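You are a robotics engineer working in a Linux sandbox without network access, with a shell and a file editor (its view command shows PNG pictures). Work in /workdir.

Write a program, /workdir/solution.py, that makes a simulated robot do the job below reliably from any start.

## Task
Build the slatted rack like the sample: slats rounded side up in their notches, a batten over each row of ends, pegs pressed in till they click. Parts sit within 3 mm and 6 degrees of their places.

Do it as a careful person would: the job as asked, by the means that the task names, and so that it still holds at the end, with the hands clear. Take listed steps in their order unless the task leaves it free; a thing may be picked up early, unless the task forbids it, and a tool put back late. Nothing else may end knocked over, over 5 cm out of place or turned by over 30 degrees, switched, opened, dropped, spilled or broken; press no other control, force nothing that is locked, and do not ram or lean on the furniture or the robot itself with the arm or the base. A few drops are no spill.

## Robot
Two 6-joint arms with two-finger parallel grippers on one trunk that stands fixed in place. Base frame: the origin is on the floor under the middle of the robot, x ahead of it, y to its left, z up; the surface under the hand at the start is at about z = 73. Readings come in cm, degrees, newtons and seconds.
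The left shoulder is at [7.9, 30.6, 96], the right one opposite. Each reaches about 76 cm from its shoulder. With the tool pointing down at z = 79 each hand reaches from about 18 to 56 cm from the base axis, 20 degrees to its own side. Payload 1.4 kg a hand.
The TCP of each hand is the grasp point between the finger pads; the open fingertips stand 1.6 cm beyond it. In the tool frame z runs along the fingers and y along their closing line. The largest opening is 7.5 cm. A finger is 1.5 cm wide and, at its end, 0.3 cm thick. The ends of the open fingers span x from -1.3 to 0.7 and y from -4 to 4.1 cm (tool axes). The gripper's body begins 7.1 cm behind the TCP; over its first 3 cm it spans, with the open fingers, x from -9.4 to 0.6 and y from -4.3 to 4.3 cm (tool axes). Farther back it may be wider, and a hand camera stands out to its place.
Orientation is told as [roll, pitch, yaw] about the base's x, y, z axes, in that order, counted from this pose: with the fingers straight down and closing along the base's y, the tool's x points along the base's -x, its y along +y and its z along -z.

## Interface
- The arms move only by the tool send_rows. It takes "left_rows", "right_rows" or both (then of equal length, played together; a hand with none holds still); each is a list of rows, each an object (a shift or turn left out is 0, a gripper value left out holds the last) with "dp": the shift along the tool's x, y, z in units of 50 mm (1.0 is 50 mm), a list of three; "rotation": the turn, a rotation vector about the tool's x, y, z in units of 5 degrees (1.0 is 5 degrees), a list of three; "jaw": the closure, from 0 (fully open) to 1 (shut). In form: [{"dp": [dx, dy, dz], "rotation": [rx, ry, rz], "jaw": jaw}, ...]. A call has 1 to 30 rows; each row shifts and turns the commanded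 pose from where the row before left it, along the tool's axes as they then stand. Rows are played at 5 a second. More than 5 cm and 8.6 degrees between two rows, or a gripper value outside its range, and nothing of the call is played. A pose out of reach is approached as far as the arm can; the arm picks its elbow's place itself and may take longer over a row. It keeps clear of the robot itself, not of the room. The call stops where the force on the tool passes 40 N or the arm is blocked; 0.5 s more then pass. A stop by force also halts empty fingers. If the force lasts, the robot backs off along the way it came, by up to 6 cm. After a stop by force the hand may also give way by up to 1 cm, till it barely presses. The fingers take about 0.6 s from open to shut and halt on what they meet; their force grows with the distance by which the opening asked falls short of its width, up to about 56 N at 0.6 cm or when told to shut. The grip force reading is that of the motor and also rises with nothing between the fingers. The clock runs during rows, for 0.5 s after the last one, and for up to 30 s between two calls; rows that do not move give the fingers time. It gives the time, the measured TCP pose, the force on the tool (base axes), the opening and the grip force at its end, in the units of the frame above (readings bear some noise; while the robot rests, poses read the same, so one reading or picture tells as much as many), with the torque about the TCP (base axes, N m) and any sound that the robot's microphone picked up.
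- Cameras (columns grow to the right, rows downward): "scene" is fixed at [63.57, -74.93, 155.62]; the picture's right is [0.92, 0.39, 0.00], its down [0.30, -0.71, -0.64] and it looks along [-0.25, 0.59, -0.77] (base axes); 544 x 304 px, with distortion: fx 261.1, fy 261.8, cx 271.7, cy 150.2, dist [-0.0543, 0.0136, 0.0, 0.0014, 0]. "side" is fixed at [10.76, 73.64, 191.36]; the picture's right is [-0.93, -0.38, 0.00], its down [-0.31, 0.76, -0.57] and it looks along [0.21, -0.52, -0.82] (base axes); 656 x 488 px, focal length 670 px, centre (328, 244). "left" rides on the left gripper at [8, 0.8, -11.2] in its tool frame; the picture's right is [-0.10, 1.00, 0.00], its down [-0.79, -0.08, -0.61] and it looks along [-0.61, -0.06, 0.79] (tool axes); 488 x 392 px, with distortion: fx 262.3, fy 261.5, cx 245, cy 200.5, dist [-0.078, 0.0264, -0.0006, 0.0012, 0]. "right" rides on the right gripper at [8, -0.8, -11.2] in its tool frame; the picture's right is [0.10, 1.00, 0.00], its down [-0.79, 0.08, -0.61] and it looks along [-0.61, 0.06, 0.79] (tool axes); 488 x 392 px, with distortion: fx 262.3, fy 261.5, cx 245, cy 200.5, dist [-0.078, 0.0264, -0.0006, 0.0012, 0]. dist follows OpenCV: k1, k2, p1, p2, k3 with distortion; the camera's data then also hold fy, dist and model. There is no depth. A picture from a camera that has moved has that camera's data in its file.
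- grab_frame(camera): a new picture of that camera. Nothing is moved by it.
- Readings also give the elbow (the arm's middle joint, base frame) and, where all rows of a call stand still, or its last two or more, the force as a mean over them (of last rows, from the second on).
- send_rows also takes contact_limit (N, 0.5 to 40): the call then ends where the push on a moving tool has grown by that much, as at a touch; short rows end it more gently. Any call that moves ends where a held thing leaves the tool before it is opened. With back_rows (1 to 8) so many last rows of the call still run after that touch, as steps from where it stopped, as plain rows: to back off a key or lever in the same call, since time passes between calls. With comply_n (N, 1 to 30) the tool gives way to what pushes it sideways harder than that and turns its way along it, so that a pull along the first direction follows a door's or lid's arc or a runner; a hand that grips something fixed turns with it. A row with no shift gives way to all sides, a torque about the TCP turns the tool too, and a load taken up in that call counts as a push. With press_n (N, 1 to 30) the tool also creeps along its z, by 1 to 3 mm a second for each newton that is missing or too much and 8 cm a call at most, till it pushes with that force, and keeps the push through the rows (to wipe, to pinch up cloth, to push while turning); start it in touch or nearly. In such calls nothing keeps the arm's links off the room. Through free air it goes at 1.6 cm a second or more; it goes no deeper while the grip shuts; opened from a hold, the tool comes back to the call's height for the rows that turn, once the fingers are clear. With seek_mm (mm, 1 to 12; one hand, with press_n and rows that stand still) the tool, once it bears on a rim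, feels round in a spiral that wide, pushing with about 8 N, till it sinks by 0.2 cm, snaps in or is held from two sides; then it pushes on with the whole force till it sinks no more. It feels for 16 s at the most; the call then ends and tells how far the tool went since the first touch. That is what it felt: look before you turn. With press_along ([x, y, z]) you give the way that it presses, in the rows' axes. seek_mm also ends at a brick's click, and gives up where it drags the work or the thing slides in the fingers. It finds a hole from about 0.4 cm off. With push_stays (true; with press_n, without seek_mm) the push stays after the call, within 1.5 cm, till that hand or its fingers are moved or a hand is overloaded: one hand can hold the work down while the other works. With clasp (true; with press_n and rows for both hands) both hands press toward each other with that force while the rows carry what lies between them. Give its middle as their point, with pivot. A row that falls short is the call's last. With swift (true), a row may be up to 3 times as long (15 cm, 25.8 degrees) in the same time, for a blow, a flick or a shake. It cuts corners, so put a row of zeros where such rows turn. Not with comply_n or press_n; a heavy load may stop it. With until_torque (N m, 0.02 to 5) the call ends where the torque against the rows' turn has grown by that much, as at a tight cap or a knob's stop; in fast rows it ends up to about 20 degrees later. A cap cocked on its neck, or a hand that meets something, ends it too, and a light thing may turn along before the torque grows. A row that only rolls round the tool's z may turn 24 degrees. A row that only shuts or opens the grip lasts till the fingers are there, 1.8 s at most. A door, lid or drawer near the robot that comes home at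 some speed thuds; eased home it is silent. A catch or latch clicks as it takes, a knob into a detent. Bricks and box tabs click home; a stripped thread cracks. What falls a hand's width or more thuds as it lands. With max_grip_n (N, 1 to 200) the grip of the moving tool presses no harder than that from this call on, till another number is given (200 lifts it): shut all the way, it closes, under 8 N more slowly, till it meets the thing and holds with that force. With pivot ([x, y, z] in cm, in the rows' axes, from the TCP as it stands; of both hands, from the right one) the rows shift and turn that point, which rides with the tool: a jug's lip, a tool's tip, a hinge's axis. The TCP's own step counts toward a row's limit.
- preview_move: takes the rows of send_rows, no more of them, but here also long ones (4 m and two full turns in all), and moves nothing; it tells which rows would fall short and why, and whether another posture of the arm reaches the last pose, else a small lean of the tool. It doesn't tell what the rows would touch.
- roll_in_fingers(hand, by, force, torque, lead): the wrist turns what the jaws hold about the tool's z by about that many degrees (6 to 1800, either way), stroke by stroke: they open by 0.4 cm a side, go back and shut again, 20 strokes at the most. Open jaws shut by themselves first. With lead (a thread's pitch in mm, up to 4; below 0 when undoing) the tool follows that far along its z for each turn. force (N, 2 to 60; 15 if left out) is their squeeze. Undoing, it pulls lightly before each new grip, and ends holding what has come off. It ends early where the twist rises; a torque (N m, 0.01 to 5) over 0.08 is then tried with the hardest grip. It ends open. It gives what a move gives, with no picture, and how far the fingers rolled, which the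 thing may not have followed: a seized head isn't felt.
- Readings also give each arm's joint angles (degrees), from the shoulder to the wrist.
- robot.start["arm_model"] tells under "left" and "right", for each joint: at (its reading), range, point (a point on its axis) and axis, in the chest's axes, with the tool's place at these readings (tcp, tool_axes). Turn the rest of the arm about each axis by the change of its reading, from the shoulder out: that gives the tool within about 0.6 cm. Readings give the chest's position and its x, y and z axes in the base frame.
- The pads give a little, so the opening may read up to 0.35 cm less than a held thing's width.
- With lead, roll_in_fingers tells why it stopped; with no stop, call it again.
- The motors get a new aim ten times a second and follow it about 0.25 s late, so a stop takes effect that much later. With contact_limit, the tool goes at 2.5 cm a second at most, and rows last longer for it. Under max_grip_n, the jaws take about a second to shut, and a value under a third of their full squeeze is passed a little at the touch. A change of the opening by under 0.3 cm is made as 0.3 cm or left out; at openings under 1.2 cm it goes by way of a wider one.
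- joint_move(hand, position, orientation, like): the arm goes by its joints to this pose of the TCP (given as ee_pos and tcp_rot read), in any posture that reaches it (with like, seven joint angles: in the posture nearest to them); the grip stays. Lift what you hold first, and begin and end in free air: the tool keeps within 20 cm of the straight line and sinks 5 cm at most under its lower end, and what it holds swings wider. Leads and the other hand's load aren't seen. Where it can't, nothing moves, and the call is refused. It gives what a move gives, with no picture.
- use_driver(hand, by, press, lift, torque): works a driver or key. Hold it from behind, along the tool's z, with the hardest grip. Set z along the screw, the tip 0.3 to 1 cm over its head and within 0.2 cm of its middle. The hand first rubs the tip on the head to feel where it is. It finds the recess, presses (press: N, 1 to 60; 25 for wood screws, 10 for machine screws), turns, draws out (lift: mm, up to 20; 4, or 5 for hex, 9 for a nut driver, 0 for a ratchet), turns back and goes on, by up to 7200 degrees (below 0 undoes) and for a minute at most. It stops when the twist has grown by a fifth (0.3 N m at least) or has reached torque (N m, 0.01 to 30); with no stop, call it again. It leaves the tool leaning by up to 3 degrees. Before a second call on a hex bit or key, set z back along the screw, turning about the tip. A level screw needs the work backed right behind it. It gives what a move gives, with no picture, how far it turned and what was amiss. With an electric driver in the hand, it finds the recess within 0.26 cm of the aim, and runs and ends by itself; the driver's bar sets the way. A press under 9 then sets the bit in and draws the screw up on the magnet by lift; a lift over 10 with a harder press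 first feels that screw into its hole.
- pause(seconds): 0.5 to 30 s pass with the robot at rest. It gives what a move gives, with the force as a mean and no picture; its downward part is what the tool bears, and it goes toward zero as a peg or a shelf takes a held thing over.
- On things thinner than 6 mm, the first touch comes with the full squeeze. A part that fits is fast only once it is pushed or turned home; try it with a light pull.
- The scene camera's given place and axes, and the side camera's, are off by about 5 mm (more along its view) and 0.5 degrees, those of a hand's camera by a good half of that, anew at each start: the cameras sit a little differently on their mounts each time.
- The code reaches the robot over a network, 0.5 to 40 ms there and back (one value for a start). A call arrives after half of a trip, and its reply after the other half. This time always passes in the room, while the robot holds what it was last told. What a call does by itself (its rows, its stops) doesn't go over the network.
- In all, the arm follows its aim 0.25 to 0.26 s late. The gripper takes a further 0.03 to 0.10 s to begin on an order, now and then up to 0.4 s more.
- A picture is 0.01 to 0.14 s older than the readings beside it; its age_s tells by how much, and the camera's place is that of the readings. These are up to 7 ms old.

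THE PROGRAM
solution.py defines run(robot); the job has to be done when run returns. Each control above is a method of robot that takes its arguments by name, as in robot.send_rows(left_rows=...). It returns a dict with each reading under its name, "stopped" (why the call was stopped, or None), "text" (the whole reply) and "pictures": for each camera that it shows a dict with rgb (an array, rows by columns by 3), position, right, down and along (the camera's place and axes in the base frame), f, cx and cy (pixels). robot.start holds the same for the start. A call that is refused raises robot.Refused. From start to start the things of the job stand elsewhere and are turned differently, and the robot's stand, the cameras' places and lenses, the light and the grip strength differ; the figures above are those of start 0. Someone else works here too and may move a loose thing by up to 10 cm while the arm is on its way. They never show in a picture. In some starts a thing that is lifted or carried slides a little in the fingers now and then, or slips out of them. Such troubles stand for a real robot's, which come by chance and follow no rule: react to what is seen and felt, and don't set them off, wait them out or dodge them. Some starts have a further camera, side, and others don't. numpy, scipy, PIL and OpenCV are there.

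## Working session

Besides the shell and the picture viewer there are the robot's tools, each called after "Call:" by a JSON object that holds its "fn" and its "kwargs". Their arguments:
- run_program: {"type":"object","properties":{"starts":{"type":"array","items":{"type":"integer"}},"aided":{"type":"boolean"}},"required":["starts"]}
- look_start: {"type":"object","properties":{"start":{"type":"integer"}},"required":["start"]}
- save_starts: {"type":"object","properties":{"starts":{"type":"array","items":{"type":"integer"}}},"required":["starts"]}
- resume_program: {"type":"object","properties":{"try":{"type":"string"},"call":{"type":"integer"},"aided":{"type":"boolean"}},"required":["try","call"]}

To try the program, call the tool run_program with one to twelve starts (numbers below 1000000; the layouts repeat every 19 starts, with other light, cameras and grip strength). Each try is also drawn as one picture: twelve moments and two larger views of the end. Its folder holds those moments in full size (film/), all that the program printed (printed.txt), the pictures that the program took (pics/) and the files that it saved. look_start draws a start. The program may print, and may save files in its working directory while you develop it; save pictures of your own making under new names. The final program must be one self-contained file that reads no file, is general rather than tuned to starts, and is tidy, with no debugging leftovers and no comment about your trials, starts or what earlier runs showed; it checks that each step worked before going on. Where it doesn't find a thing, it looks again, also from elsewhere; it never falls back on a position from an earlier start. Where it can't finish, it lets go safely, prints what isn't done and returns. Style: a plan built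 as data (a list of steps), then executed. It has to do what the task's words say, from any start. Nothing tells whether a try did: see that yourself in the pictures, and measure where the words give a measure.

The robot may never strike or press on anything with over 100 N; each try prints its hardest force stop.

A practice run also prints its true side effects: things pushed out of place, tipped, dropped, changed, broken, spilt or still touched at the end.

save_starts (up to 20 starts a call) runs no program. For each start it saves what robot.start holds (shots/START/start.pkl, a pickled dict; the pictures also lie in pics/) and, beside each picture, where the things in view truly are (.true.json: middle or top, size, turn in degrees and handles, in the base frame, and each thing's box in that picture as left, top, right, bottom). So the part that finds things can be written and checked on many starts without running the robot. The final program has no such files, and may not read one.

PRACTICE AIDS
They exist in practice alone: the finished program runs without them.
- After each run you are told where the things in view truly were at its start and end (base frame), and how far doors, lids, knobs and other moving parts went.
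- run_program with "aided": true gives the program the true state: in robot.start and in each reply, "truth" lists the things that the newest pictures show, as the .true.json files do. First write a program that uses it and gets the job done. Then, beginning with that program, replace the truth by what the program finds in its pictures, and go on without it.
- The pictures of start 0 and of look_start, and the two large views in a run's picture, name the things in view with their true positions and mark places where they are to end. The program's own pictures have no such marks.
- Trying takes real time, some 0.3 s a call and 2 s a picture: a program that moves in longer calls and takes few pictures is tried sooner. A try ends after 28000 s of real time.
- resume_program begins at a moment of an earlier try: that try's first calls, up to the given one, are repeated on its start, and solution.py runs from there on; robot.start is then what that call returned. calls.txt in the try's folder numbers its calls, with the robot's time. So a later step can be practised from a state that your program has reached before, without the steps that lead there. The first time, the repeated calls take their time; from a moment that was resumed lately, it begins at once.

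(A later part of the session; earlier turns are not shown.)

Call:
{"fn": "resume_program", "kwargs": {"try": "016_start0", "call": 355, "aided": true}}

```text
start 0: the program ran to its end; ended at 874 s after 174 calls; force stops 0; side effects: none; picture: runs/020_start0/film.png
truly, at the start (base frame, cm): notched rack frame middle [50.8, -6.6, 74.5], turned -88.0 degrees; wide green slat middle [51.6, 21.9, 73.6], turned -88.0 degrees; narrow pale slat middle [45.5, 35.6, 73.6], turned -96.0 degrees; narrow pale slat middle [33.8, 22.1, 73.6], turned -41.0 degrees; narrow pale slat middle [54.7, 30.7, 73.6], turned -87.0 degrees; wide green slat middle [60.2, -40.8, 73.6], turned 99.0 degrees; narrow pale slat middle [52.8, 15.2, 73.6], turned -84.0 degrees; narrow pale slat middle [47.3, -27.0, 73.6], turned -89.0 degrees; narrow pale slat middle [57.1, -31.0, 73.6], turned -92.0 degrees; wide green slat middle [46.0, -50.6, 73.6], turned 100.0 degrees; dark batten middle [31.0, -5.0, 73.5], turned -90.0 degrees; dark batten middle [35.4, -5.4, 73.5], turned -89.0 degrees; wooden peg middle [44.2, -43.2, 73.9], turned -57.0 degrees; wooden peg middle [26.2, -9.4, 73.9], turned 102.0 degrees; wooden peg middle [25.9, -20.8, 73.7], turned 167.0 degrees; wooden peg middle [41.1, -35.1, 73.7], turned 52.0 degrees
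truly, at the end (base frame, cm): notched rack frame middle [50.7, -6.6, 74.5], turned -88.0 degrees; wide green slat middle [50.3, 6.7, 75.4], turned -88.0 degrees; narrow pale slat middle [50.5, 3.4, 75.4], turned -88.0 degrees; narrow pale slat middle [50.7, -3.3, 75.4], turned -88.0 degrees; narrow pale slat middle [50.6, 0.0, 75.4], turned -88.0 degrees; wide green slat middle [50.8, -6.7, 75.4], turned 92.0 degrees; narrow pale slat middle [50.9, -10.0, 75.4], turned -88.0 degrees; narrow pale slat middle [51.1, -13.4, 75.4], turned -88.0 degrees; narrow pale slat middle [51.2, -16.7, 75.4], turned -88.0 degrees; wide green slat middle [51.3, -20.0, 75.4], turned 92.0 degrees; dark batten middle [42.2, -6.9, 76.6], turned -88.0 degrees; dark batten middle [59.3, -6.3, 76.6], turned -88.0 degrees; wooden peg middle [59.9, -22.6, 77.5], turned -118.0 degrees; wooden peg middle [34.4, -14.6, 73.7], turned 37.0 degrees; wooden peg middle [58.7, 10.0, 77.5], turned -128.0 degrees; wooden peg middle [42.7, -23.2, 77.5], turned -62.0 degrees
[stock 8: 4+11] 16 24 39 
 42 Setback: right arm stopped: stopped in row 13 (right hand): the held thing left the tool; the commanded pose is now the

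 42 Not done: stand_peg (near left peg), press_peg (far right peg), press_peg (far left peg), press_peg (near righ
```

```bash
cd /workdir && python tmp/log.py 020 list 8 99 fetch relay seat steer tip batten setback peg press pushed | cut -c1-130 | head -90
```

```text
8 fetch side=right cost=7.0 along=0 lean=30
11 seat yaw=-102.58 q=[-10.28, 76.4, 53.02, 46.85, 31.36, 92.05]
12 batten miss=[[-0.21, 0.05, -0.02], [-0.22, 0.05, 0.01]]
13 steer miss=[[-0.24, -0.0, 1.72]]
14 steer miss=[[-0.09, -0.22, 0.07]]
15 steer miss=[[0.01, -0.04, -0.05]]
15 tip at=[-0.03, -0.07, -0.4] F=[-1.2, 0.5, 1.3]
15 tip at=[-0.03, -0.07, -0.4] F=[-1.2, 0.5, 1.3]
15 tip at=[-0.03, -0.04, -0.95] F=[3.4, -1.5, 2.5]
15 tip at=[-0.11, -0.04, -1.18] F=[-1.9, 1.0, 3.7]
15 tip at=[-0.17, 0.07, -1.91] F=[2.0, -1.1, 5.0]
15 tip at=[-0.05, 0.03, -1.64] F=[-0.2, -0.4, -0.2]
15 tip at=[-0.05, 0.03, -1.64] F=[-0.2, -0.4, -0.2]
16 peg miss=[0.08, 0.06, 0.94]
16 fetch side=right cost=1.16 along=0 lean=-30
19 seat yaw=46.81 q=[36.13, 71.46, 43.83, 18.86, 83.07, -9.9]
20 batten miss=[[-0.07, 0.06, -0.02], [-0.3, 0.06, -0.02]]
21 steer miss=[[-0.03, -0.06, 2.6]]
22 steer miss=[[-0.18, 0.14, -0.03]]
23 steer miss=[[0.02, -0.08, -0.01]]
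23 tip at=[-0.26, 0.26, -0.17] F=[1.4, 2.6, -0.1]
23 tip at=[-0.36, 0.12, -0.41] F=[1.4, 1.1, -0.3]
23 tip at=[-0.83, -0.16, -1.12] F=[0.0, 1.3, 0.1]
23 tip at=[-0.77, -0.14, -1.03] F=[-0.3, 1.2, -0.7]
23 tip at=[-0.05, 0.09, -1.47] F=[-1.1, -0.2, 3.6]
23 tip at=[-0.09, 0.01, -1.75] F=[1.4, 0.8, 3.1]
23 tip at=[-0.15, 0.0, -2.06] F=[-0.9, -0.8, 6.5]
23 tip at=[0.02, 0.09, -1.79] F=[0.6, 1.0, 0.0]
23 tip at=[0.02, 0.09, -1.79] F=[0.6, 1.0, 0.0]
24 peg miss=[0.09, 0.0, 1.08]
24 fetch side=right cost=7.92 along=0 lean=30
27 seat yaw=-72.73 q=[-9.68, 57.32, 81.83, 64.43, 54.75, 52.74]
28 batten miss=[[0.12, -0.03, -0.07], [0.04, -0.03, 0.12]]
29 steer miss=[[0.09, -0.13, 1.65]]
30 steer miss=[[-0.15, -0.01, -0.09]]
31 steer miss=[[0.09, -0.03, -0.02]]
31 tip at=[0.13, -0.1, -0.13] F=[-0.2, -0.3, 3.4]
31 tip at=[0.1, -0.03, -0.1] F=[-2.3, 0.7, 1.3]
31 tip at=[0.1, -0.0, -0.13] F=[-1.3, 0.7, 1.9]
31 tip at=[0.13, 0.01, -0.14] F=[-0.7, 0.1, 2.7]
31 tip at=[0.13, -0.06, -0.07] F=[0.1, -0.6, -0.9]
32 batten miss=[[0.12, -0.03, -0.08], [0.04, -0.03, 0.11]]
33 steer miss=[[0.12, -0.06, 1.7]]
34 steer miss=[[-0.04, -0.06, -0.04]]
34 tip at=[-0.15, -0.01, -0.07] F=[-4.3, -0.7, 3.2]
34 tip at=[-0.15, 0.04, -0.05] F=[-2.5, 0.9, 1.4]
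34 tip at=[-0.18, 0.08, -0.07] F=[-1.4, -0.8, 1.6]
34 tip at=[-0.17, 0.11, -0.09] F=[-1.5, 0.6, 3.4]
34 tip at=[-0.24, 0.05, -0.02] F=[-0.3, 1.3, 0.3]
35 batten miss=[[0.13, -0.03, -0.09], [0.03, -0.04, 0.1]]
36 steer miss=[[0.14, -0.03, 1.6]]
37 steer miss=[[0.05, -0.48, -0.04]]
38 steer miss=[[0.06, -0.03, -0.11]]
38 tip at=[-0.21, 0.07, -0.51] F=[-2.4, 0.4, -0.3]
38 tip at=[-0.21, 0.07, -0.51] F=[-2.4, 0.4, -0.3]
38 tip at=[-0.05, 0.09, -1.2] F=[0.6, 0.2, 1.5]
38 tip at=[-0.01, 0.13, -1.4] F=[-1.0, 0.5, 4.2]
38 tip at=[-0.01, 0.22, -1.96] F=[0.3, 0.4, 4.0]
38 tip at=[-0.11, 0.12, -1.83] F=[-1.0, -0.1, -1.3]
38 tip at=[-0.11, 0.12, -1.83] F=[-1.0, -0.1, -1.3]
39 peg miss=[-0.05, 0.02, 1.07]
39 fetch side=right cost=0.27 along=0 lean=-39
42 seat yaw=61.64 q=[44.35, 42.35, 114.0, -32.49, 76.62, -11.88]
42 setback why=Setback: right arm stopped: stopped in row 13 (right hand): the held thing left the tool; the commanded pose is now
42 setback why=Not done: stand_peg (near left peg), press_peg (far right peg), press_peg (far left peg), press_peg (near right peg
```

```bash
cd /workdir; python tmp/log.py 020 show 29 31 33 34 38 21 22 23 k=4 cols=4 "crop=(195,135,290,245)"; python tmp/log.py 020 list 27 38 fit | grep peg | cut -c1-110;  python tmp/log.py 020 list 42 42 send | cut -c1-130 | head -4
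```

```text
27 fit peg 0.64 d[ 0.25  0.01 -0.08  0.    7.85 -0.01] at [ 39.75 -35.79  78.49]
29 fit peg 0.92 d[ 0.03  0.   -0.03 -0.   -0.23 -0.  ] at [ 42.84 -23.07  82.91]
30 fit peg 1.00 d[ 0.03  0.   -0.01  0.   -0.19 -0.  ] at [ 42.7  -22.97  81.2 ]
31 fit peg 1.00 d[ 0.03  0.   -0.    0.   -0.18 -0.  ] at [ 42.9  -23.01  81.34]
33 fit peg 0.91 d[ 0.02  0.   -0.01 -0.   -0.17 -0.  ] at [ 42.84 -23.02  82.98]
34 fit peg 0.75 d[ 0.02 -0.   -0.    0.   -0.15 -0.  ] at [ 42.78 -22.99  81.25]
36 fit peg 0.86 d[ 0.02  0.   -0.04 -0.   -0.25 -0.  ] at [ 42.9  -22.98  82.92]
37 fit peg 0.53 d[ 0.02 -0.   -0.01 -0.   -0.2  -0.  ] at [ 42.79 -22.95  81.19]
37 fit peg 1.00 d[-0.02 -0.01  0.05  0.   -7.42 -0.02] at [ 42.8  -23.01  81.24]
38 fit peg 1.00 d[-0.02 -0.   -0.    0.   -0.2  -0.  ] at [ 42.91 -22.91  81.29]
42 send right 30 t867.9 [31.47 -9.33 79.58] o0.0 F[-1.1, -1.4, -0.4] ['stopped in row 13 (right hand): the held thing left the too
42 send right 4 t869.2 [31.04 -9.52 83.  ] o0.0 F[0.0, -0.2, -0.7] 
42 send right 15 t873.5 [ 27.67 -36.07 100.02] o0.0 F[-0.4, 1.1, -1.7] 
42 send left 2 t874.5 [ 27.87  36.15 100.04] o0.0 F[0.5, 0.8, 0.2] 
```

View /workdir/tmp/a.png

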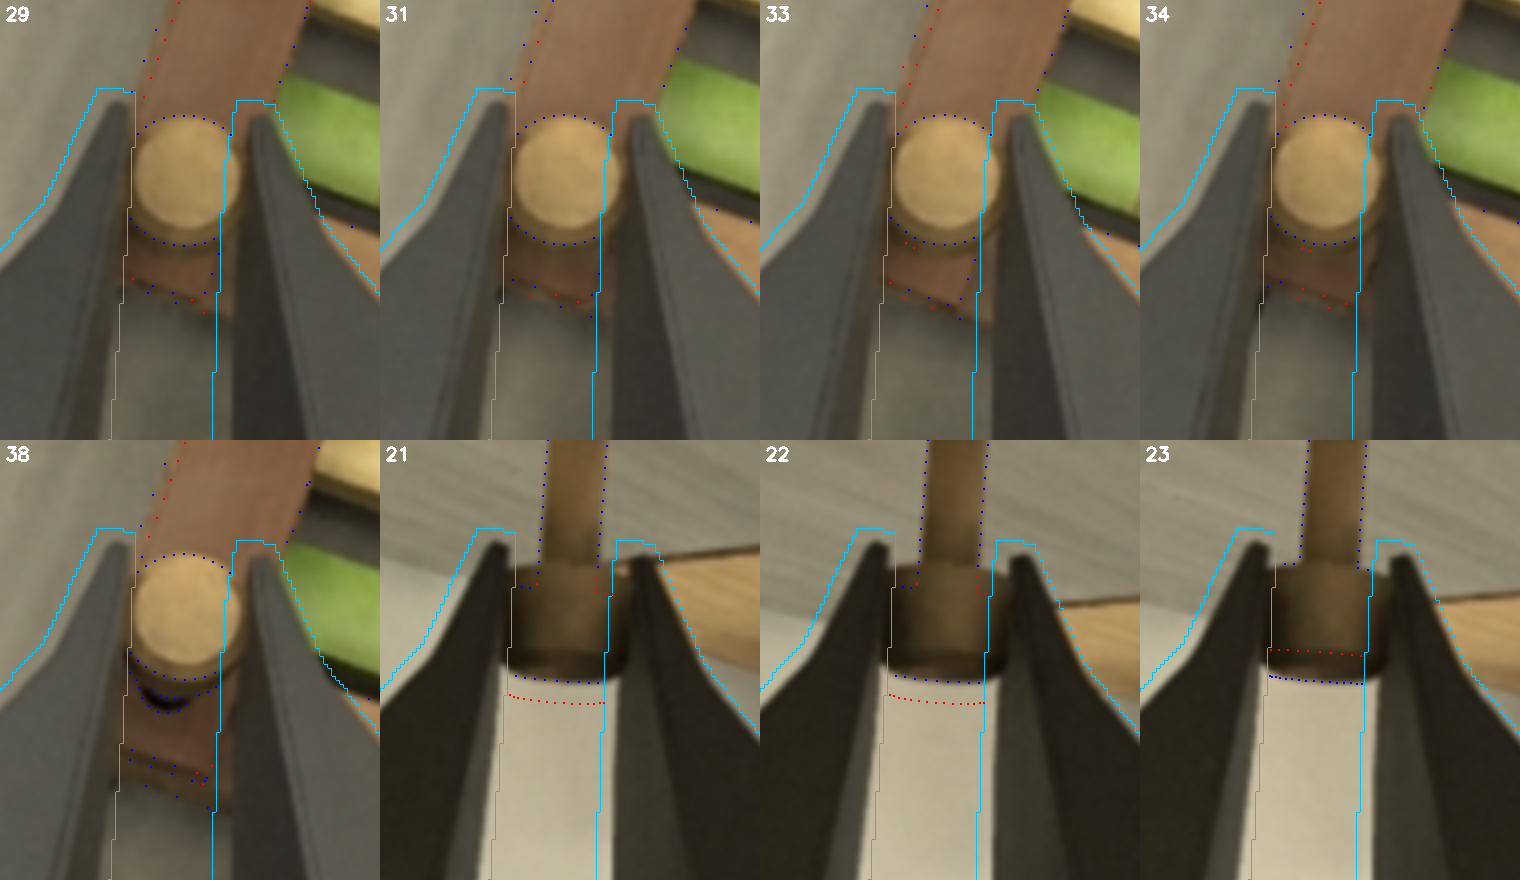

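```bash
cd /workdir && ls && ls src tmp | head -120 && wc -l src/*.py && cat src/a_base.py src/b_shapes.py
```

```text
devlib.py
exp1.py
exp2.py
exp3.py
exp4.py
exp5.py
exp6.py
exp7.py
kin.py
pics
runs
shots
solution.py
src
start0
tmp
vis0.py
vis1.py
src:
a_base.py
b_shapes.py
c_vision.py
d_arm.py
e_bench.py
f_steps.py
g_plan.py
x_dev.py

tmp:
a.png
b.png
bench_fit.py
c_vision_old.py
cal.py
cal_008_start1.pkl
cal_008_start14.pkl
cal_008_start2.pkl
cal_008_start6.pkl
cal_008_start9.pkl
e1.py
fit1.py
fits.pkl
fits2.pkl
found.pkl
g1.py
g2.py
g3.py
geo.py
geofit.py
lefta.png
leftb.png
lib.py
log.py
ls.py
m.py
mk.py
o1.txt
o2.txt
r.py
r1.py
rect.py
righta.png
rightb.png
sidea.png
sideb.png
t.py
t1.py
t2.py
t3.py
t4.py
t5.py
t6.py
t7.py
t8.py
t9.py
zoom.py
   74 src/a_base.py
  140 src/b_shapes.py
  258 src/c_vision.py
  241 src/d_arm.py
  298 src/e_bench.py
  489 src/f_steps.py
   54 src/g_plan.py
   60 src/x_dev.py
 1614 total
"""Builds the slatted rack: nine slats, two battens, four pegs.

Lengths are in cm. A pose is a 4 x 4 matrix. The hand cameras find every part by fitting
its drawing to the edges in a picture, and steer it to its place relative to the frame.
"""
import itertools
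import re

import cv2
import numpy as np
from scipy.optimize import least_squares
from scipy.spatial import ConvexHull
from scipy.spatial.transform import Rotation

norm = np.linalg.norm


class Setback(Exception):
    """A step did not work out; it may be tried again."""


# ---------------------------------------------------------------- poses

def pose(rotation=np.eye(3), position=(0, 0, 0)):
    matrix = np.eye(4)
    matrix[:3, :3], matrix[:3, 3] = rotation, position
    return matrix


def shift(x=0.0, y=0.0, z=0.0):
    return pose(position=(x, y, z))


def twist(vector):
    """The pose for a shift (first three numbers) and a rotation vector (last three)."""
    return pose(cv2.Rodrigues(np.array(vector[3:], float))[0], vector[:3])


def turn(axis, degrees):
    return twist(np.radians(degrees) * np.eye(6)[3 + "xyz".index(axis)])


def untwist(matrix):
    return np.r_[matrix[:3, 3], Rotation.from_matrix(matrix[:3, :3]).as_rotvec()]


def inverse(matrix):
    return pose(matrix[:3, :3].T, -matrix[:3, :3].T @ matrix[:3, 3])


def apply(matrix, points):
    return np.asarray(points, float) @ matrix[:3, :3].T + matrix[:3, 3]


def squared_up(rotation):
    left, _, right = np.linalg.svd(rotation)
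    return left @ right


def heading(matrix):
    return np.degrees(np.arctan2(matrix[1, 0], matrix[0, 0]))


def blend(start, end, share):
    return start @ twist(untwist(inverse(start) @ end) * share)


FINGERS_DOWN = pose(np.diag([-1.0, 1.0, -1.0]))


def hand_pose(position, yaw=0.0, lean=0.0, roll=0.0):
    """A tool pose; with a positive lean the fingers point ahead and the camera sinks."""
    return shift(*position) @ turn("z", yaw) @ turn("y", -lean) @ turn("x", roll) @ FINGERS_DOWN


# ---------------------------------------------------------------- drawings of the parts

class Shape:
    """Convex solids of one colour, with points along their edges and holes (x, y, z, radius)."""

    def __init__(self, solids, colour, holes=(), gap=0.5):
        self.colour, self.holes = np.log(colour), holes
        self.solids, self.corners = solids, np.vstack(solids)
        faces, points, tangents = [], [], []
        for corners in map(np.array, solids):
            hull = ConvexHull(corners)
            faces.append(np.unique(hull.equations.round(6), axis=0))
            for i, triangle in enumerate(hull.simplices):
                for k, j in enumerate(hull.neighbors[i]):
                    if i < j and norm(hull.equations[i] - hull.equations[j]) > 1e-4:
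                        a, b = corners[np.delete(triangle, k)]
                        count = int(norm(b - a) / gap + 0.7)
                        points += [a + (b - a) * (n + 0.5) / count for n in range(count)]
                        tangents += [(b - a) / norm(b - a)] * count
        for (x, y, z, radius), angle in itertools.product(holes, np.arange(16) * np.pi / 8):
            points.append((x + radius * np.cos(angle), y + radius * np.sin(angle), z))
            tangents.append((-np.sin(angle), np.cos(angle), 0))
        self.points, self.tangents = np.array(points), np.array(tangents)
        self.faces = faces
        self.bounds = np.array([(np.min(solid, 0), np.max(solid, 0)) for solid in solids])

    def cast(self, origin, rays):
        """How far each ray goes to the shape, the normal there, and whether it is in a hole."""
        depth, normal = np.full(len(rays), np.inf), np.zeros((len(rays), 3))
        slabs = (self.bounds - origin).astype(np.float32)[..., None] / rays.T.astype(np.float32)
        near, far = slabs.min(1).max(1), slabs.max(1).min(1)
        for faces, passing in zip(self.faces, (near <= far) & (far > 0)):
            i = np.flatnonzero(passing)
            if len(i):
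                slope = rays[i] @ faces[:, :3].T
                reach = -(faces[:, :3] @ origin + faces[:, 3]) / slope
                entries = np.where(slope < 0, reach, -np.inf)
                entry, leave = entries.max(1), np.where(slope > 0, reach, np.inf).min(1)
                hit = (0 < entry) & (entry < leave) & (entry < depth[i])
                depth[i[hit]], normal[i[hit]] = entry[hit], faces[entries[hit].argmax(1), :3]
        spot = origin + np.minimum(depth, 1e3)[:, None] * rays
        hollow = np.zeros(len(rays), bool)
        for x, y, z, radius in self.holes:
            hollow |= (norm(spot[:, :2] - (x, y), axis=1) < radius) & (abs(spot[:, 2] - z) < 0.01)
        return depth, normal, hollow


def box(xs, ys, zs):
    return np.array(list(itertools.product(xs, ys, zs)), float)


def turned(*profile):
    """A solid turned about x from (x, radius) pairs."""
    angles = np.arange(20) * np.pi / 10
    return np.array([(x, r * np.cos(a), r * np.sin(a)) for x, r in profile for a in angles])


TABLE_COLOUR, HOLE_COLOUR = np.log((140, 135, 120)), np.log((35, 24, 16))
FRAME_HALF, FRAME_TOP, NOTCH_FLOOR, NOTCH_PITCH = (10.0, 17.6), 3.0, 1.75, 3.359
HOLE_X, HOLE_Y = 8.6, 16.32
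SLAT_HALF, SLAT_TOP, BATTEN_HALF, BATTEN_TOP = 9.3, 1.2, 17.6, 1.1
PEG_HEAD, PEG_TIP, PEG_RADIUS = 0.7, 3.5, 0.9
WIDTH = {"green slat": 2.0, "pale slat": 1.3, "batten": 2.4, "peg": 2 * PEG_RADIUS}
PATTERN = (["green slat"] + ["pale slat"] * 3) * 2 + ["green slat"]
NOTCH_Y = (np.arange(len(PATTERN)) - len(PATTERN) // 2) * NOTCH_PITCH


def frame_shape():
    (half_x, half_y), rail, wall, bar = FRAME_HALF, 7.2, 9.425, 15.05
    halves = np.array([WIDTH[kind] / 2 + 0.07 for kind in PATTERN])
    solids = []
    for s in (-1, 1):
        solids.append(box((-half_x, half_x), (s * bar, s * half_y), (0, FRAME_TOP)))
        solids.append(box((s * rail, s * half_x), (-bar, bar), (0, NOTCH_FLOOR)))
        solids.append(box((s * wall, s * half_x), (-bar, bar), (NOTCH_FLOOR, FRAME_TOP)))
        for tooth in zip(np.r_[-bar, NOTCH_Y + halves], np.r_[NOTCH_Y - halves, bar]):
            crown = tooth + np.array([0.12, -0.12]) * (np.abs(tooth) < bar)
            solids.append(np.vstack([box((s * rail, s * wall), tooth, (NOTCH_FLOOR, FRAME_TOP - 0.18)),
                                     box((s * rail, s * wall), crown, [FRAME_TOP])]))
    holes = [(x, y, FRAME_TOP, 0.45) for x in (-HOLE_X, HOLE_X) for y in (-HOLE_Y, HOLE_Y)]
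    return Shape(solids, (150, 105, 68), holes, gap=0.7)


def slat_shape(width, colour, side=0.85):
    across = np.linspace(-1, 1, 7)
    outline = [(-1, 0), (1, 0)] + list(zip(across, SLAT_TOP - (SLAT_TOP - side) * across ** 2))
    corners = [(x, y * width / 2, z) for x in (-SLAT_HALF, SLAT_HALF) for y, z in outline]
    return Shape([corners], colour, gap=0.3)


def batten_shape(hole=0.48):
    half = WIDTH["batten"] / 2
    solid = box((-BATTEN_HALF, BATTEN_HALF), (-half, half), (0, BATTEN_TOP))
    return Shape([solid], (130, 88, 65), [(x, 0, BATTEN_TOP, hole) for x in (-HOLE_Y, HOLE_Y)], 0.4)


def peg_shape(top=0.7, chamfer=0.3, under=PEG_HEAD, shank=0.39, taper=0.5, tip=0.22):
    head = turned((-PEG_HEAD, top), (chamfer - PEG_HEAD, PEG_RADIUS), (under, PEG_RADIUS))
    stem = turned((under, shank), (PEG_TIP - taper, shank), (PEG_TIP, tip))
    return Shape([head, stem], (190, 150, 95), gap=0.15)


SHAPES = {"frame": frame_shape(), "batten": batten_shape(), "peg": peg_shape(),
          "green slat": slat_shape(WIDTH["green slat"], (120, 150, 55)),
          "pale slat": slat_shape(WIDTH["pale slat"], (215, 195, 130))}


def finger_solids(opening, sections):
    """Both fingers, from their cross sections (z, far x, near x, inner y, outer y)."""
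    rings = [box(xs, ys, [z]) for z, xs, ys in ((s[0], s[1:3], s[3:]) for s in sections)]
    pieces = [np.vstack(pair) + (0, opening / 2, 0) for pair in zip(rings, rings[1:])]
    return pieces + [piece * (1, -1, 1) for piece in pieces]


def fingertips_shape():
    shape = Shape(finger_solids(FULL_OPENING, FINGER[:3]), (45, 45, 43), gap=0.2)
    low = shape.points[:, 2] > -2.2
    shape.points, shape.tangents = shape.points[low], shape.tangents[low]
    return shape


FULL_OPENING = 7.5
FINGER = [(1.6, -0.62, 0.6, 0, 0.27), (-1.14, -2.67, 0.67, 0, 0.69), (-3.5, -4.56, 0.62, 0.13, 1.7),
          (-4.8, -5.6, 0.6, 0.2, 2.35), (-6.4, -7, 0.6, 0.3, 2.5)]
PALM = box((-9.4, 0.6), (-4.4, 4.4), (-10.1, -6.4))
SHAPES["fingertips"] = fingertips_shape()


class Thing:
    """A part of some kind at some pose; score tells how well its edges were found."""

    def __init__(self, kind, where, score=0.0, certainty=None):
        self.kind, self.pose, self.score, self.certainty = kind, where, score, certainty
        self.shape = SHAPES[kind]

    @property
    def centre(self):
        return self.pose[:3, 3]
```

```bash
cd /workdir && cat src/c_vision.py
```

```text
# ---------------------------------------------------------------- seeing

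GAMMA, LUMA, DRAWING_ERROR = 2.2, np.float32([0.3, 0.59, 0.11]), 0.07
OPPONENT = np.array([[0.33, 0.45, 0.22], [1.3, -1.3, 0], [0.65, 0.65, -1.3]])
TABLE_HUE = OPPONENT[1:] @ TABLE_COLOUR


def camera_pose(picture):
    axes = np.c_[picture["right"], picture["down"], picture["along"]]
    return pose(squared_up(axes), picture["position"])


class View:
    """A picture with its lens and the pose that it was taken from."""

    def __init__(self, picture, where):
        self.pose = where
        rgb = picture["rgb"].astype(np.float32) + 4
        self.layers = cv2.GaussianBlur(np.dstack([rgb, (rgb @ LUMA) ** GAMMA]), (0, 0), 0.6)
        self.image = self.layers[..., :3]
        self.focal = np.array([picture["f"], picture.get("fy", picture["f"])])
        self.middle = np.array([picture["cx"], picture["cy"]])
        self.lens = np.array(picture.get("dist", np.zeros(5)), float)
        self.hidden = self.cover([])
        hue, light = np.log(self.image[::4, ::4]) @ OPPONENT[1:].T, self.image[::4, ::4, 1]
        grey = (norm(hue - TABLE_HUE, axis=2) < 0.35) & (70 < light) & (light < 240)
        self.cast = np.median(hue[grey], axis=0) - TABLE_HUE if grey.any() else 0

    def hues(self, colours):
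        """The hues of colours in this picture, without its colour cast."""
        return np.log(colours) @ OPPONENT[1:].T - self.cast

    def cover(self, solids):
        """A mask of the picture's rim and of what these solids (in camera axes) cover."""
        mask = np.ones(self.image.shape[:2], np.uint8)
        mask[1:-1, 1:-1] = 0
        for corners in solids:
            if corners[:, 2].max() > 3:
                cv2.fillConvexPoly(mask, cv2.convexHull(self.pixels(corners).astype(np.int32)), 1)
        return cv2.dilate(mask, np.ones((5, 5), np.uint8))

    def pixels(self, points):
        x, y = (points[:, :2] / np.maximum(points[:, 2:], 0.5)).T
        k1, k2, p1, p2, k3 = self.lens
        r2 = x * x + y * y
        gain = 1 + np.polyval([k3, k2, k1, 0], np.minimum(r2, 3))
        return self.middle + self.focal * np.c_[x * gain + 2 * p1 * x * y + p2 * (r2 + 2 * x * x),
                                                y * gain + 2 * p2 * x * y + p1 * (r2 + 2 * y * y)]

    def rays(self, pixels):
        """World directions through these pixels, one unit deep along the camera's axis."""
        flat = cv2.undistortPoints(((pixels - self.middle) / self.focal)[:, None], np.eye(3),
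                                   self.lens)[:, 0]
        return np.c_[flat, np.ones(len(flat))] @ self.pose[:3, :3].T + 1e-9

    def shows(self, points):
        """Which of these points (in camera axes) are in the clear part of the picture."""
        column, row = np.clip(self.pixels(points), 0, np.array(self.hidden.shape[::-1]) - 1).T
        ahead = (points[:, 2] > 3) & (norm(points[:, :2], axis=1) < 1.5 * points[:, 2])
        return ahead & (self.hidden[row.astype(int), column.astype(int)] == 0)

    def sample(self, pixels):
        return cv2.remap(self.layers, pixels.astype(np.float32), None, cv2.INTER_LINEAR,
                         borderMode=cv2.BORDER_REPLICATE)


def paint(things, origin, rays):
    """The depth and the (logarithmic) colour expected along each ray."""
    depth, colour = np.full(len(rays), np.inf), np.tile(TABLE_COLOUR, (len(rays), 1))
    for thing in things:
        rotation = thing.pose[:3, :3]
        reach, normal, hollow = thing.shape.cast((origin - thing.centre) @ rotation, rays @ rotation)
        shade = np.log(0.55 + 0.6 * (normal @ rotation[2]).clip(0, 0.75))
        own = np.where(hollow[:, None], HOLE_COLOUR, thing.shape.colour + shade[:, None])
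        colour[reach < depth] = own[reach < depth]
        depth = np.minimum(depth, reach)
    return depth, colour


def image_edges(view, thing, index):
    """Where these edge points of a thing fall in a view, and the direction across each edge."""
    seen_from = inverse(view.pose) @ thing.pose
    points = thing.shape.points[index]
    pixels = view.pixels(apply(seen_from, points))
    along = view.pixels(apply(seen_from, points + 0.02 * thing.shape.tangents[index])) - pixels
    length = norm(along, axis=1) + 1e-9
    return pixels, np.c_[-along[:, 1], along[:, 0]] / length[:, None], length / 0.02


def expected_edges(view, thing, scene):
    """The edge points of a thing that should show in a view, with the colour step at each
    and the side (-1, 1, or 0 for both) on which the thing's own hue lies."""
    points = apply(inverse(view.pose) @ thing.pose, thing.shape.points)
    index = np.flatnonzero(view.shows(points))
    if not len(index):
        return index, None, None
    pixels, across, scale = image_edges(view, thing, index)
    probes = pixels + np.array([-2.0, -0.05, 0.05, 2.0])[:, None, None] * across
    depth, colour = paint(scene, view.pose[:3, 3], view.rays(probes.reshape(-1, 2)))
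    depth, colour = depth.reshape(4, -1), colour.reshape(4, -1, 3)
    step = (colour[3] - colour[0]) @ OPPONENT.T
    tints = norm(np.diff(colour, axis=0) @ OPPONENT[1:].T, axis=2)
    light = np.exp(GAMMA * colour @ LUMA)
    jumps = abs(np.diff(light, axis=0)) / light.max(0)
    alone = (jumps[0] + jumps[2] < np.maximum(jumps[1], 0.3)) & (tints[0] + tints[2] < tints[1] + 0.35)
    new_hue = norm(step[:, 1:], axis=1) > 0.12
    plain = (new_hue & (tints[1] > 0.1)) | ((jumps[1] > 0.45) & (new_hue | (abs(step[:, 0]) > 0.2)))
    in_front = abs(depth[1:3].min(0) - points[index, 2]) < 0.25
    keep = plain & alone & in_front & (scale > 2)
    own = norm((colour - thing.shape.colour) @ OPPONENT[1:].T, axis=2) < 0.01
    step *= np.where(new_hue[:, None], (0.3, 1, 1), (1, 0, 0))
    return index[keep], step[keep], (new_hue * (1.0 * own[3] - own[0]))[keep]


def summit(curves, weights):
    """The place (in samples, with its fraction) and height of each curve's best local peak."""
    before, here, after = curves[:, :-2], curves[:, 1:-1], curves[:, 2:]
    heights = here * (here >= before) * (here >= after)
    rows, best = np.arange(len(curves)), (heights * weights[..., 1:-1]).argmax(1)
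    fraction = (before - after) / np.minimum(before - 2 * here + after, -1e-9) / 2
    return best + 1 + fraction[rows, best].clip(-1, 1), (heights * (weights[..., 1:-1] > 0))[rows, best]


def find_edges(view, thing, pixels, across, steps, sides, reach):
    """How far across each expected edge the picture has such a step; nan where it has none.

    Colour picks the edge; brightness, which is sharper, places it wherever it changes too.
    """
    offsets = np.arange(-reach - 2, reach + 2.01, 0.5)
    line = pixels[:, None] + offsets[:, None] * across[:, None]
    along = np.c_[across[:, 1], -across[:, 0]][:, None]
    profile = sum(view.sample(line + k * along) for k in (-1, 0, 1)) / 3
    slope, offsets = profile[:, 2:] - profile[:, :-2], offsets[1:-1]
    level = cv2.blur(profile[:, 1:-1], (9, 1), borderType=cv2.BORDER_REPLICATE)
    sought = steps / norm(steps, axis=1, keepdims=True) @ OPPONENT
    match = (slope[..., :3] / level[..., :3] * sought[:, None]).sum(2)
    weights = np.exp(-0.6 * (offsets / reach) ** 2)
    if thing.kind == "fingertips":
        match = abs(match)
    else:
        strange = norm(view.hues(profile[..., :3]) - OPPONENT[1:] @ thing.shape.colour, axis=2)
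        match = np.maximum(match, 0.6 * (strange[:, :-2] - strange[:, 2:]) * sides[:, None])
        inner = np.where(sides[:, None] > 0, np.roll(strange, -4, 1), np.roll(strange, 4, 1))[:, 1:-1]
        weights = weights * (0.3 + np.exp(-(inner / 0.3) ** 2))
    place, height = summit(match, weights)
    polarity = np.where(steps[:, 1:].any(1)[:, None], np.sign(slope[..., 3]), np.sign(steps[:, :1]))
    contrast = slope[..., 3] * polarity / level[np.arange(len(place)), place.astype(int), 3:]
    apart = abs(np.arange(len(offsets)) - place[:, None])
    sharp_place, sharpness = summit(contrast, np.maximum(1 - (apart / 4.5) ** 2, 0.1 * (apart < 10)))
    sharp = sharpness > np.where(abs(sharp_place - place) < 4.5, 0.1, 1)
    found = offsets[0] + np.where(sharp, sharp_place, place) / 2
    return np.where(height > 0.02, found, np.nan)


def measure_edges(view, lead, expected, reach):
    """How far the expected edges are off, and how they move when the leading part does."""
    slopes, offsets = [], []
    for part, index, steps, sides in expected:
        pixels, across, _ = image_edges(view, part, index)
        distance = apply(inverse(view.pose) @ part.pose, part.shape.points[index])[:, 2]
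        blur = np.maximum(1, DRAWING_ERROR * view.focal[0] / distance)
        offsets.append(find_edges(view, part, pixels, across, steps, sides, reach) / blur)
        points = apply(inverse(lead.pose) @ part.pose, part.shape.points[index])
        moved = [view.pixels(apply(inverse(view.pose) @ lead.pose @ twist(1e-4 * e), points))
                 for e in np.eye(6)]
        slopes.append((((np.array(moved) - pixels) * across).sum(2) / blur).T / 1e-4)
    return np.vstack(slopes), np.concatenate(offsets)


def fit(view, thing, others, doubt, reach, riders=()):
    """Moves a thing, with riders on it, till its edges lie on those found within reach pixels.

    doubt tells how far it may be off along (cm) and about (degrees) its own axes. The score is
    the share of the expected edges that is found, in the direction where that share is least.
    """
    guess, prior = thing.pose, np.diag((np.array(doubt) * np.repeat([1, np.pi / 180], 3)) ** -2.0)
    parts = [Thing(part.kind, part.pose) for part in (thing, *riders)]
    thing, seats = parts[0], [inverse(guess) @ rider.pose for rider in riders]
    for turn_number, reach in enumerate([r for r in (20, 14, 10, 7, 4) if r <= reach] + [3, 2]):
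        if turn_number % 3 == 0 or reach == 2:
            expected = [(part, *expected_edges(view, part, [*parts, *others])) for part in parts]
            expected = [entry for entry in expected if len(entry[1])]
        if sum(len(entry[1]) for entry in expected) < 12:
            return Thing(thing.kind, guess)
        slopes, offsets = measure_edges(view, thing, expected, reach)
        found, offsets = np.isfinite(offsets), np.nan_to_num(offsets)
        so_far, step = untwist(inverse(guess) @ thing.pose), np.zeros(6)
        for width in np.geomspace(0.5 * reach, max(0.5, 0.12 * reach), 5):
            weighted = slopes.T * (found / (1 + ((offsets - slopes @ step) / width) ** 2))
            step = np.linalg.solve(weighted @ slopes + prior, weighted @ offsets - prior @ so_far)
        thing.pose = thing.pose @ twist(step)
        for rider, seat in zip(parts[1:], seats):
            rider.pose = thing.pose @ seat
    agreeing = slopes[found & (abs(offsets - slopes @ step) < 0.9)]
    thing.certainty = agreeing.T @ agreeing
    shares = np.linalg.solve(slopes.T @ slopes + prior, thing.certainty + prior)
    thing.score = min(np.linalg.eigvals(shares).real.min(), len(agreeing) / len(slopes))
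    return thing


def likeness(view, kind):
    """For each pixel: from 1 for the colour of this kind of part to -1 for another."""
    hue, wanted = view.hues(view.image) - TABLE_HUE, OPPONENT[1:] @ SHAPES[kind].colour - TABLE_HUE
    amount = hue @ wanted / (wanted @ wanted)
    aside = abs(hue @ (wanted[1], -wanted[0])) / (wanted @ wanted) / np.maximum(amount, 0.7)
    like = ((amount - 0.35) / 0.25).clip(0, 1) * ((0.6 - aside) / 0.2).clip(0, 1)
    if kind == "pale slat":
        like[view.image[..., 1] > 235] = 1
    return 2 * like - 1


def floor_grid(region, cell, height):
    xs, ys = (np.arange(low, high, cell) for low, high in region)
    return np.stack(np.meshgrid(xs, ys, [height], indexing="ij"), -1)[:, :, 0]


def chart(view, values, grid, others):
    """Per-pixel values laid out on a grid of points; 0 where these are hidden or out of view."""
    seen_from = inverse(view.pose)
    taken = [apply(seen_from @ thing.pose, solid) for thing in others for solid in thing.shape.solids]
    values = (values * (view.hidden + view.cover(taken) == 0)).astype(np.float32)
    points = apply(seen_from, grid.reshape(-1, 3))
    pixels = view.pixels(points).astype(np.float32).reshape(*grid.shape[:2], 2)
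    return cv2.remap(values, pixels, None, cv2.INTER_LINEAR) * view.shows(points).reshape(grid.shape[:2])


def stencil(kind, yaw, cell):
    """A kind's outline from above, as weights that are positive in it and negative around it."""
    half = int((norm(SHAPES[kind].corners[:, :2], axis=1).max() + 1.2) / cell)
    inside = np.zeros((2 * half + 1, 2 * half + 1), np.uint8)
    for solid in SHAPES[kind].solids:
        outline = (apply(turn("z", yaw), solid)[:, 1::-1] / cell + half) * 16
        cv2.fillConvexPoly(inside, cv2.convexHull(outline.astype(np.int32)), 1, shift=4)
    distance = cv2.distanceTransform(1 - inside, cv2.DIST_L2, 3) * cell
    around = (distance > 0.2) & (distance < 1.1)
    return ((inside / inside.sum() - around / around.sum()) / 2).astype(np.float32)


def spot(views, kind, others, height, region, most):
    """Likely places of a kind of part within region (xs, ys), as (x, y, yaw, likelihood)."""
    cell, yaws = {"frame": (0.5, range(-45, 46, 3)), "batten": (0.4, range(-90, 90, 2)),
                  "peg": (0.2, range(0, 360, 15))}.get(kind, (0.3, range(-90, 90, 3)))
    grid = floor_grid(region, cell, height)
    votes = np.array([chart(view, likeness(view, kind), grid, others) for view in views])
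    weights = [(30 / norm(grid - view.pose[:3, 3], axis=2)) ** 6 for view in views] * (votes != 0)
    votes = ((votes * weights).sum(0) / (weights.sum(0) + 1e-9)).astype(np.float32)
    scores = np.array([cv2.filter2D(votes, -1, stencil(kind, yaw, cell), borderType=0) for yaw in yaws])
    best, places = scores.max(0), []
    while len(places) < most and best.max() > 0.3:
        i, j = np.unravel_index(best.argmax(), best.shape)
        x, y, yaw = *grid[i, j, :2], yaws[scores[:, i, j].argmax()]
        places.append((x, y, yaw, best[i, j]))
        local = apply(inverse(shift(x, y) @ turn("z", yaw)), grid)
        best[(abs(local) < abs(SHAPES[kind].corners).max(0) + (1.0, 0.6, np.inf)).all(2)] = 0
    return places
```

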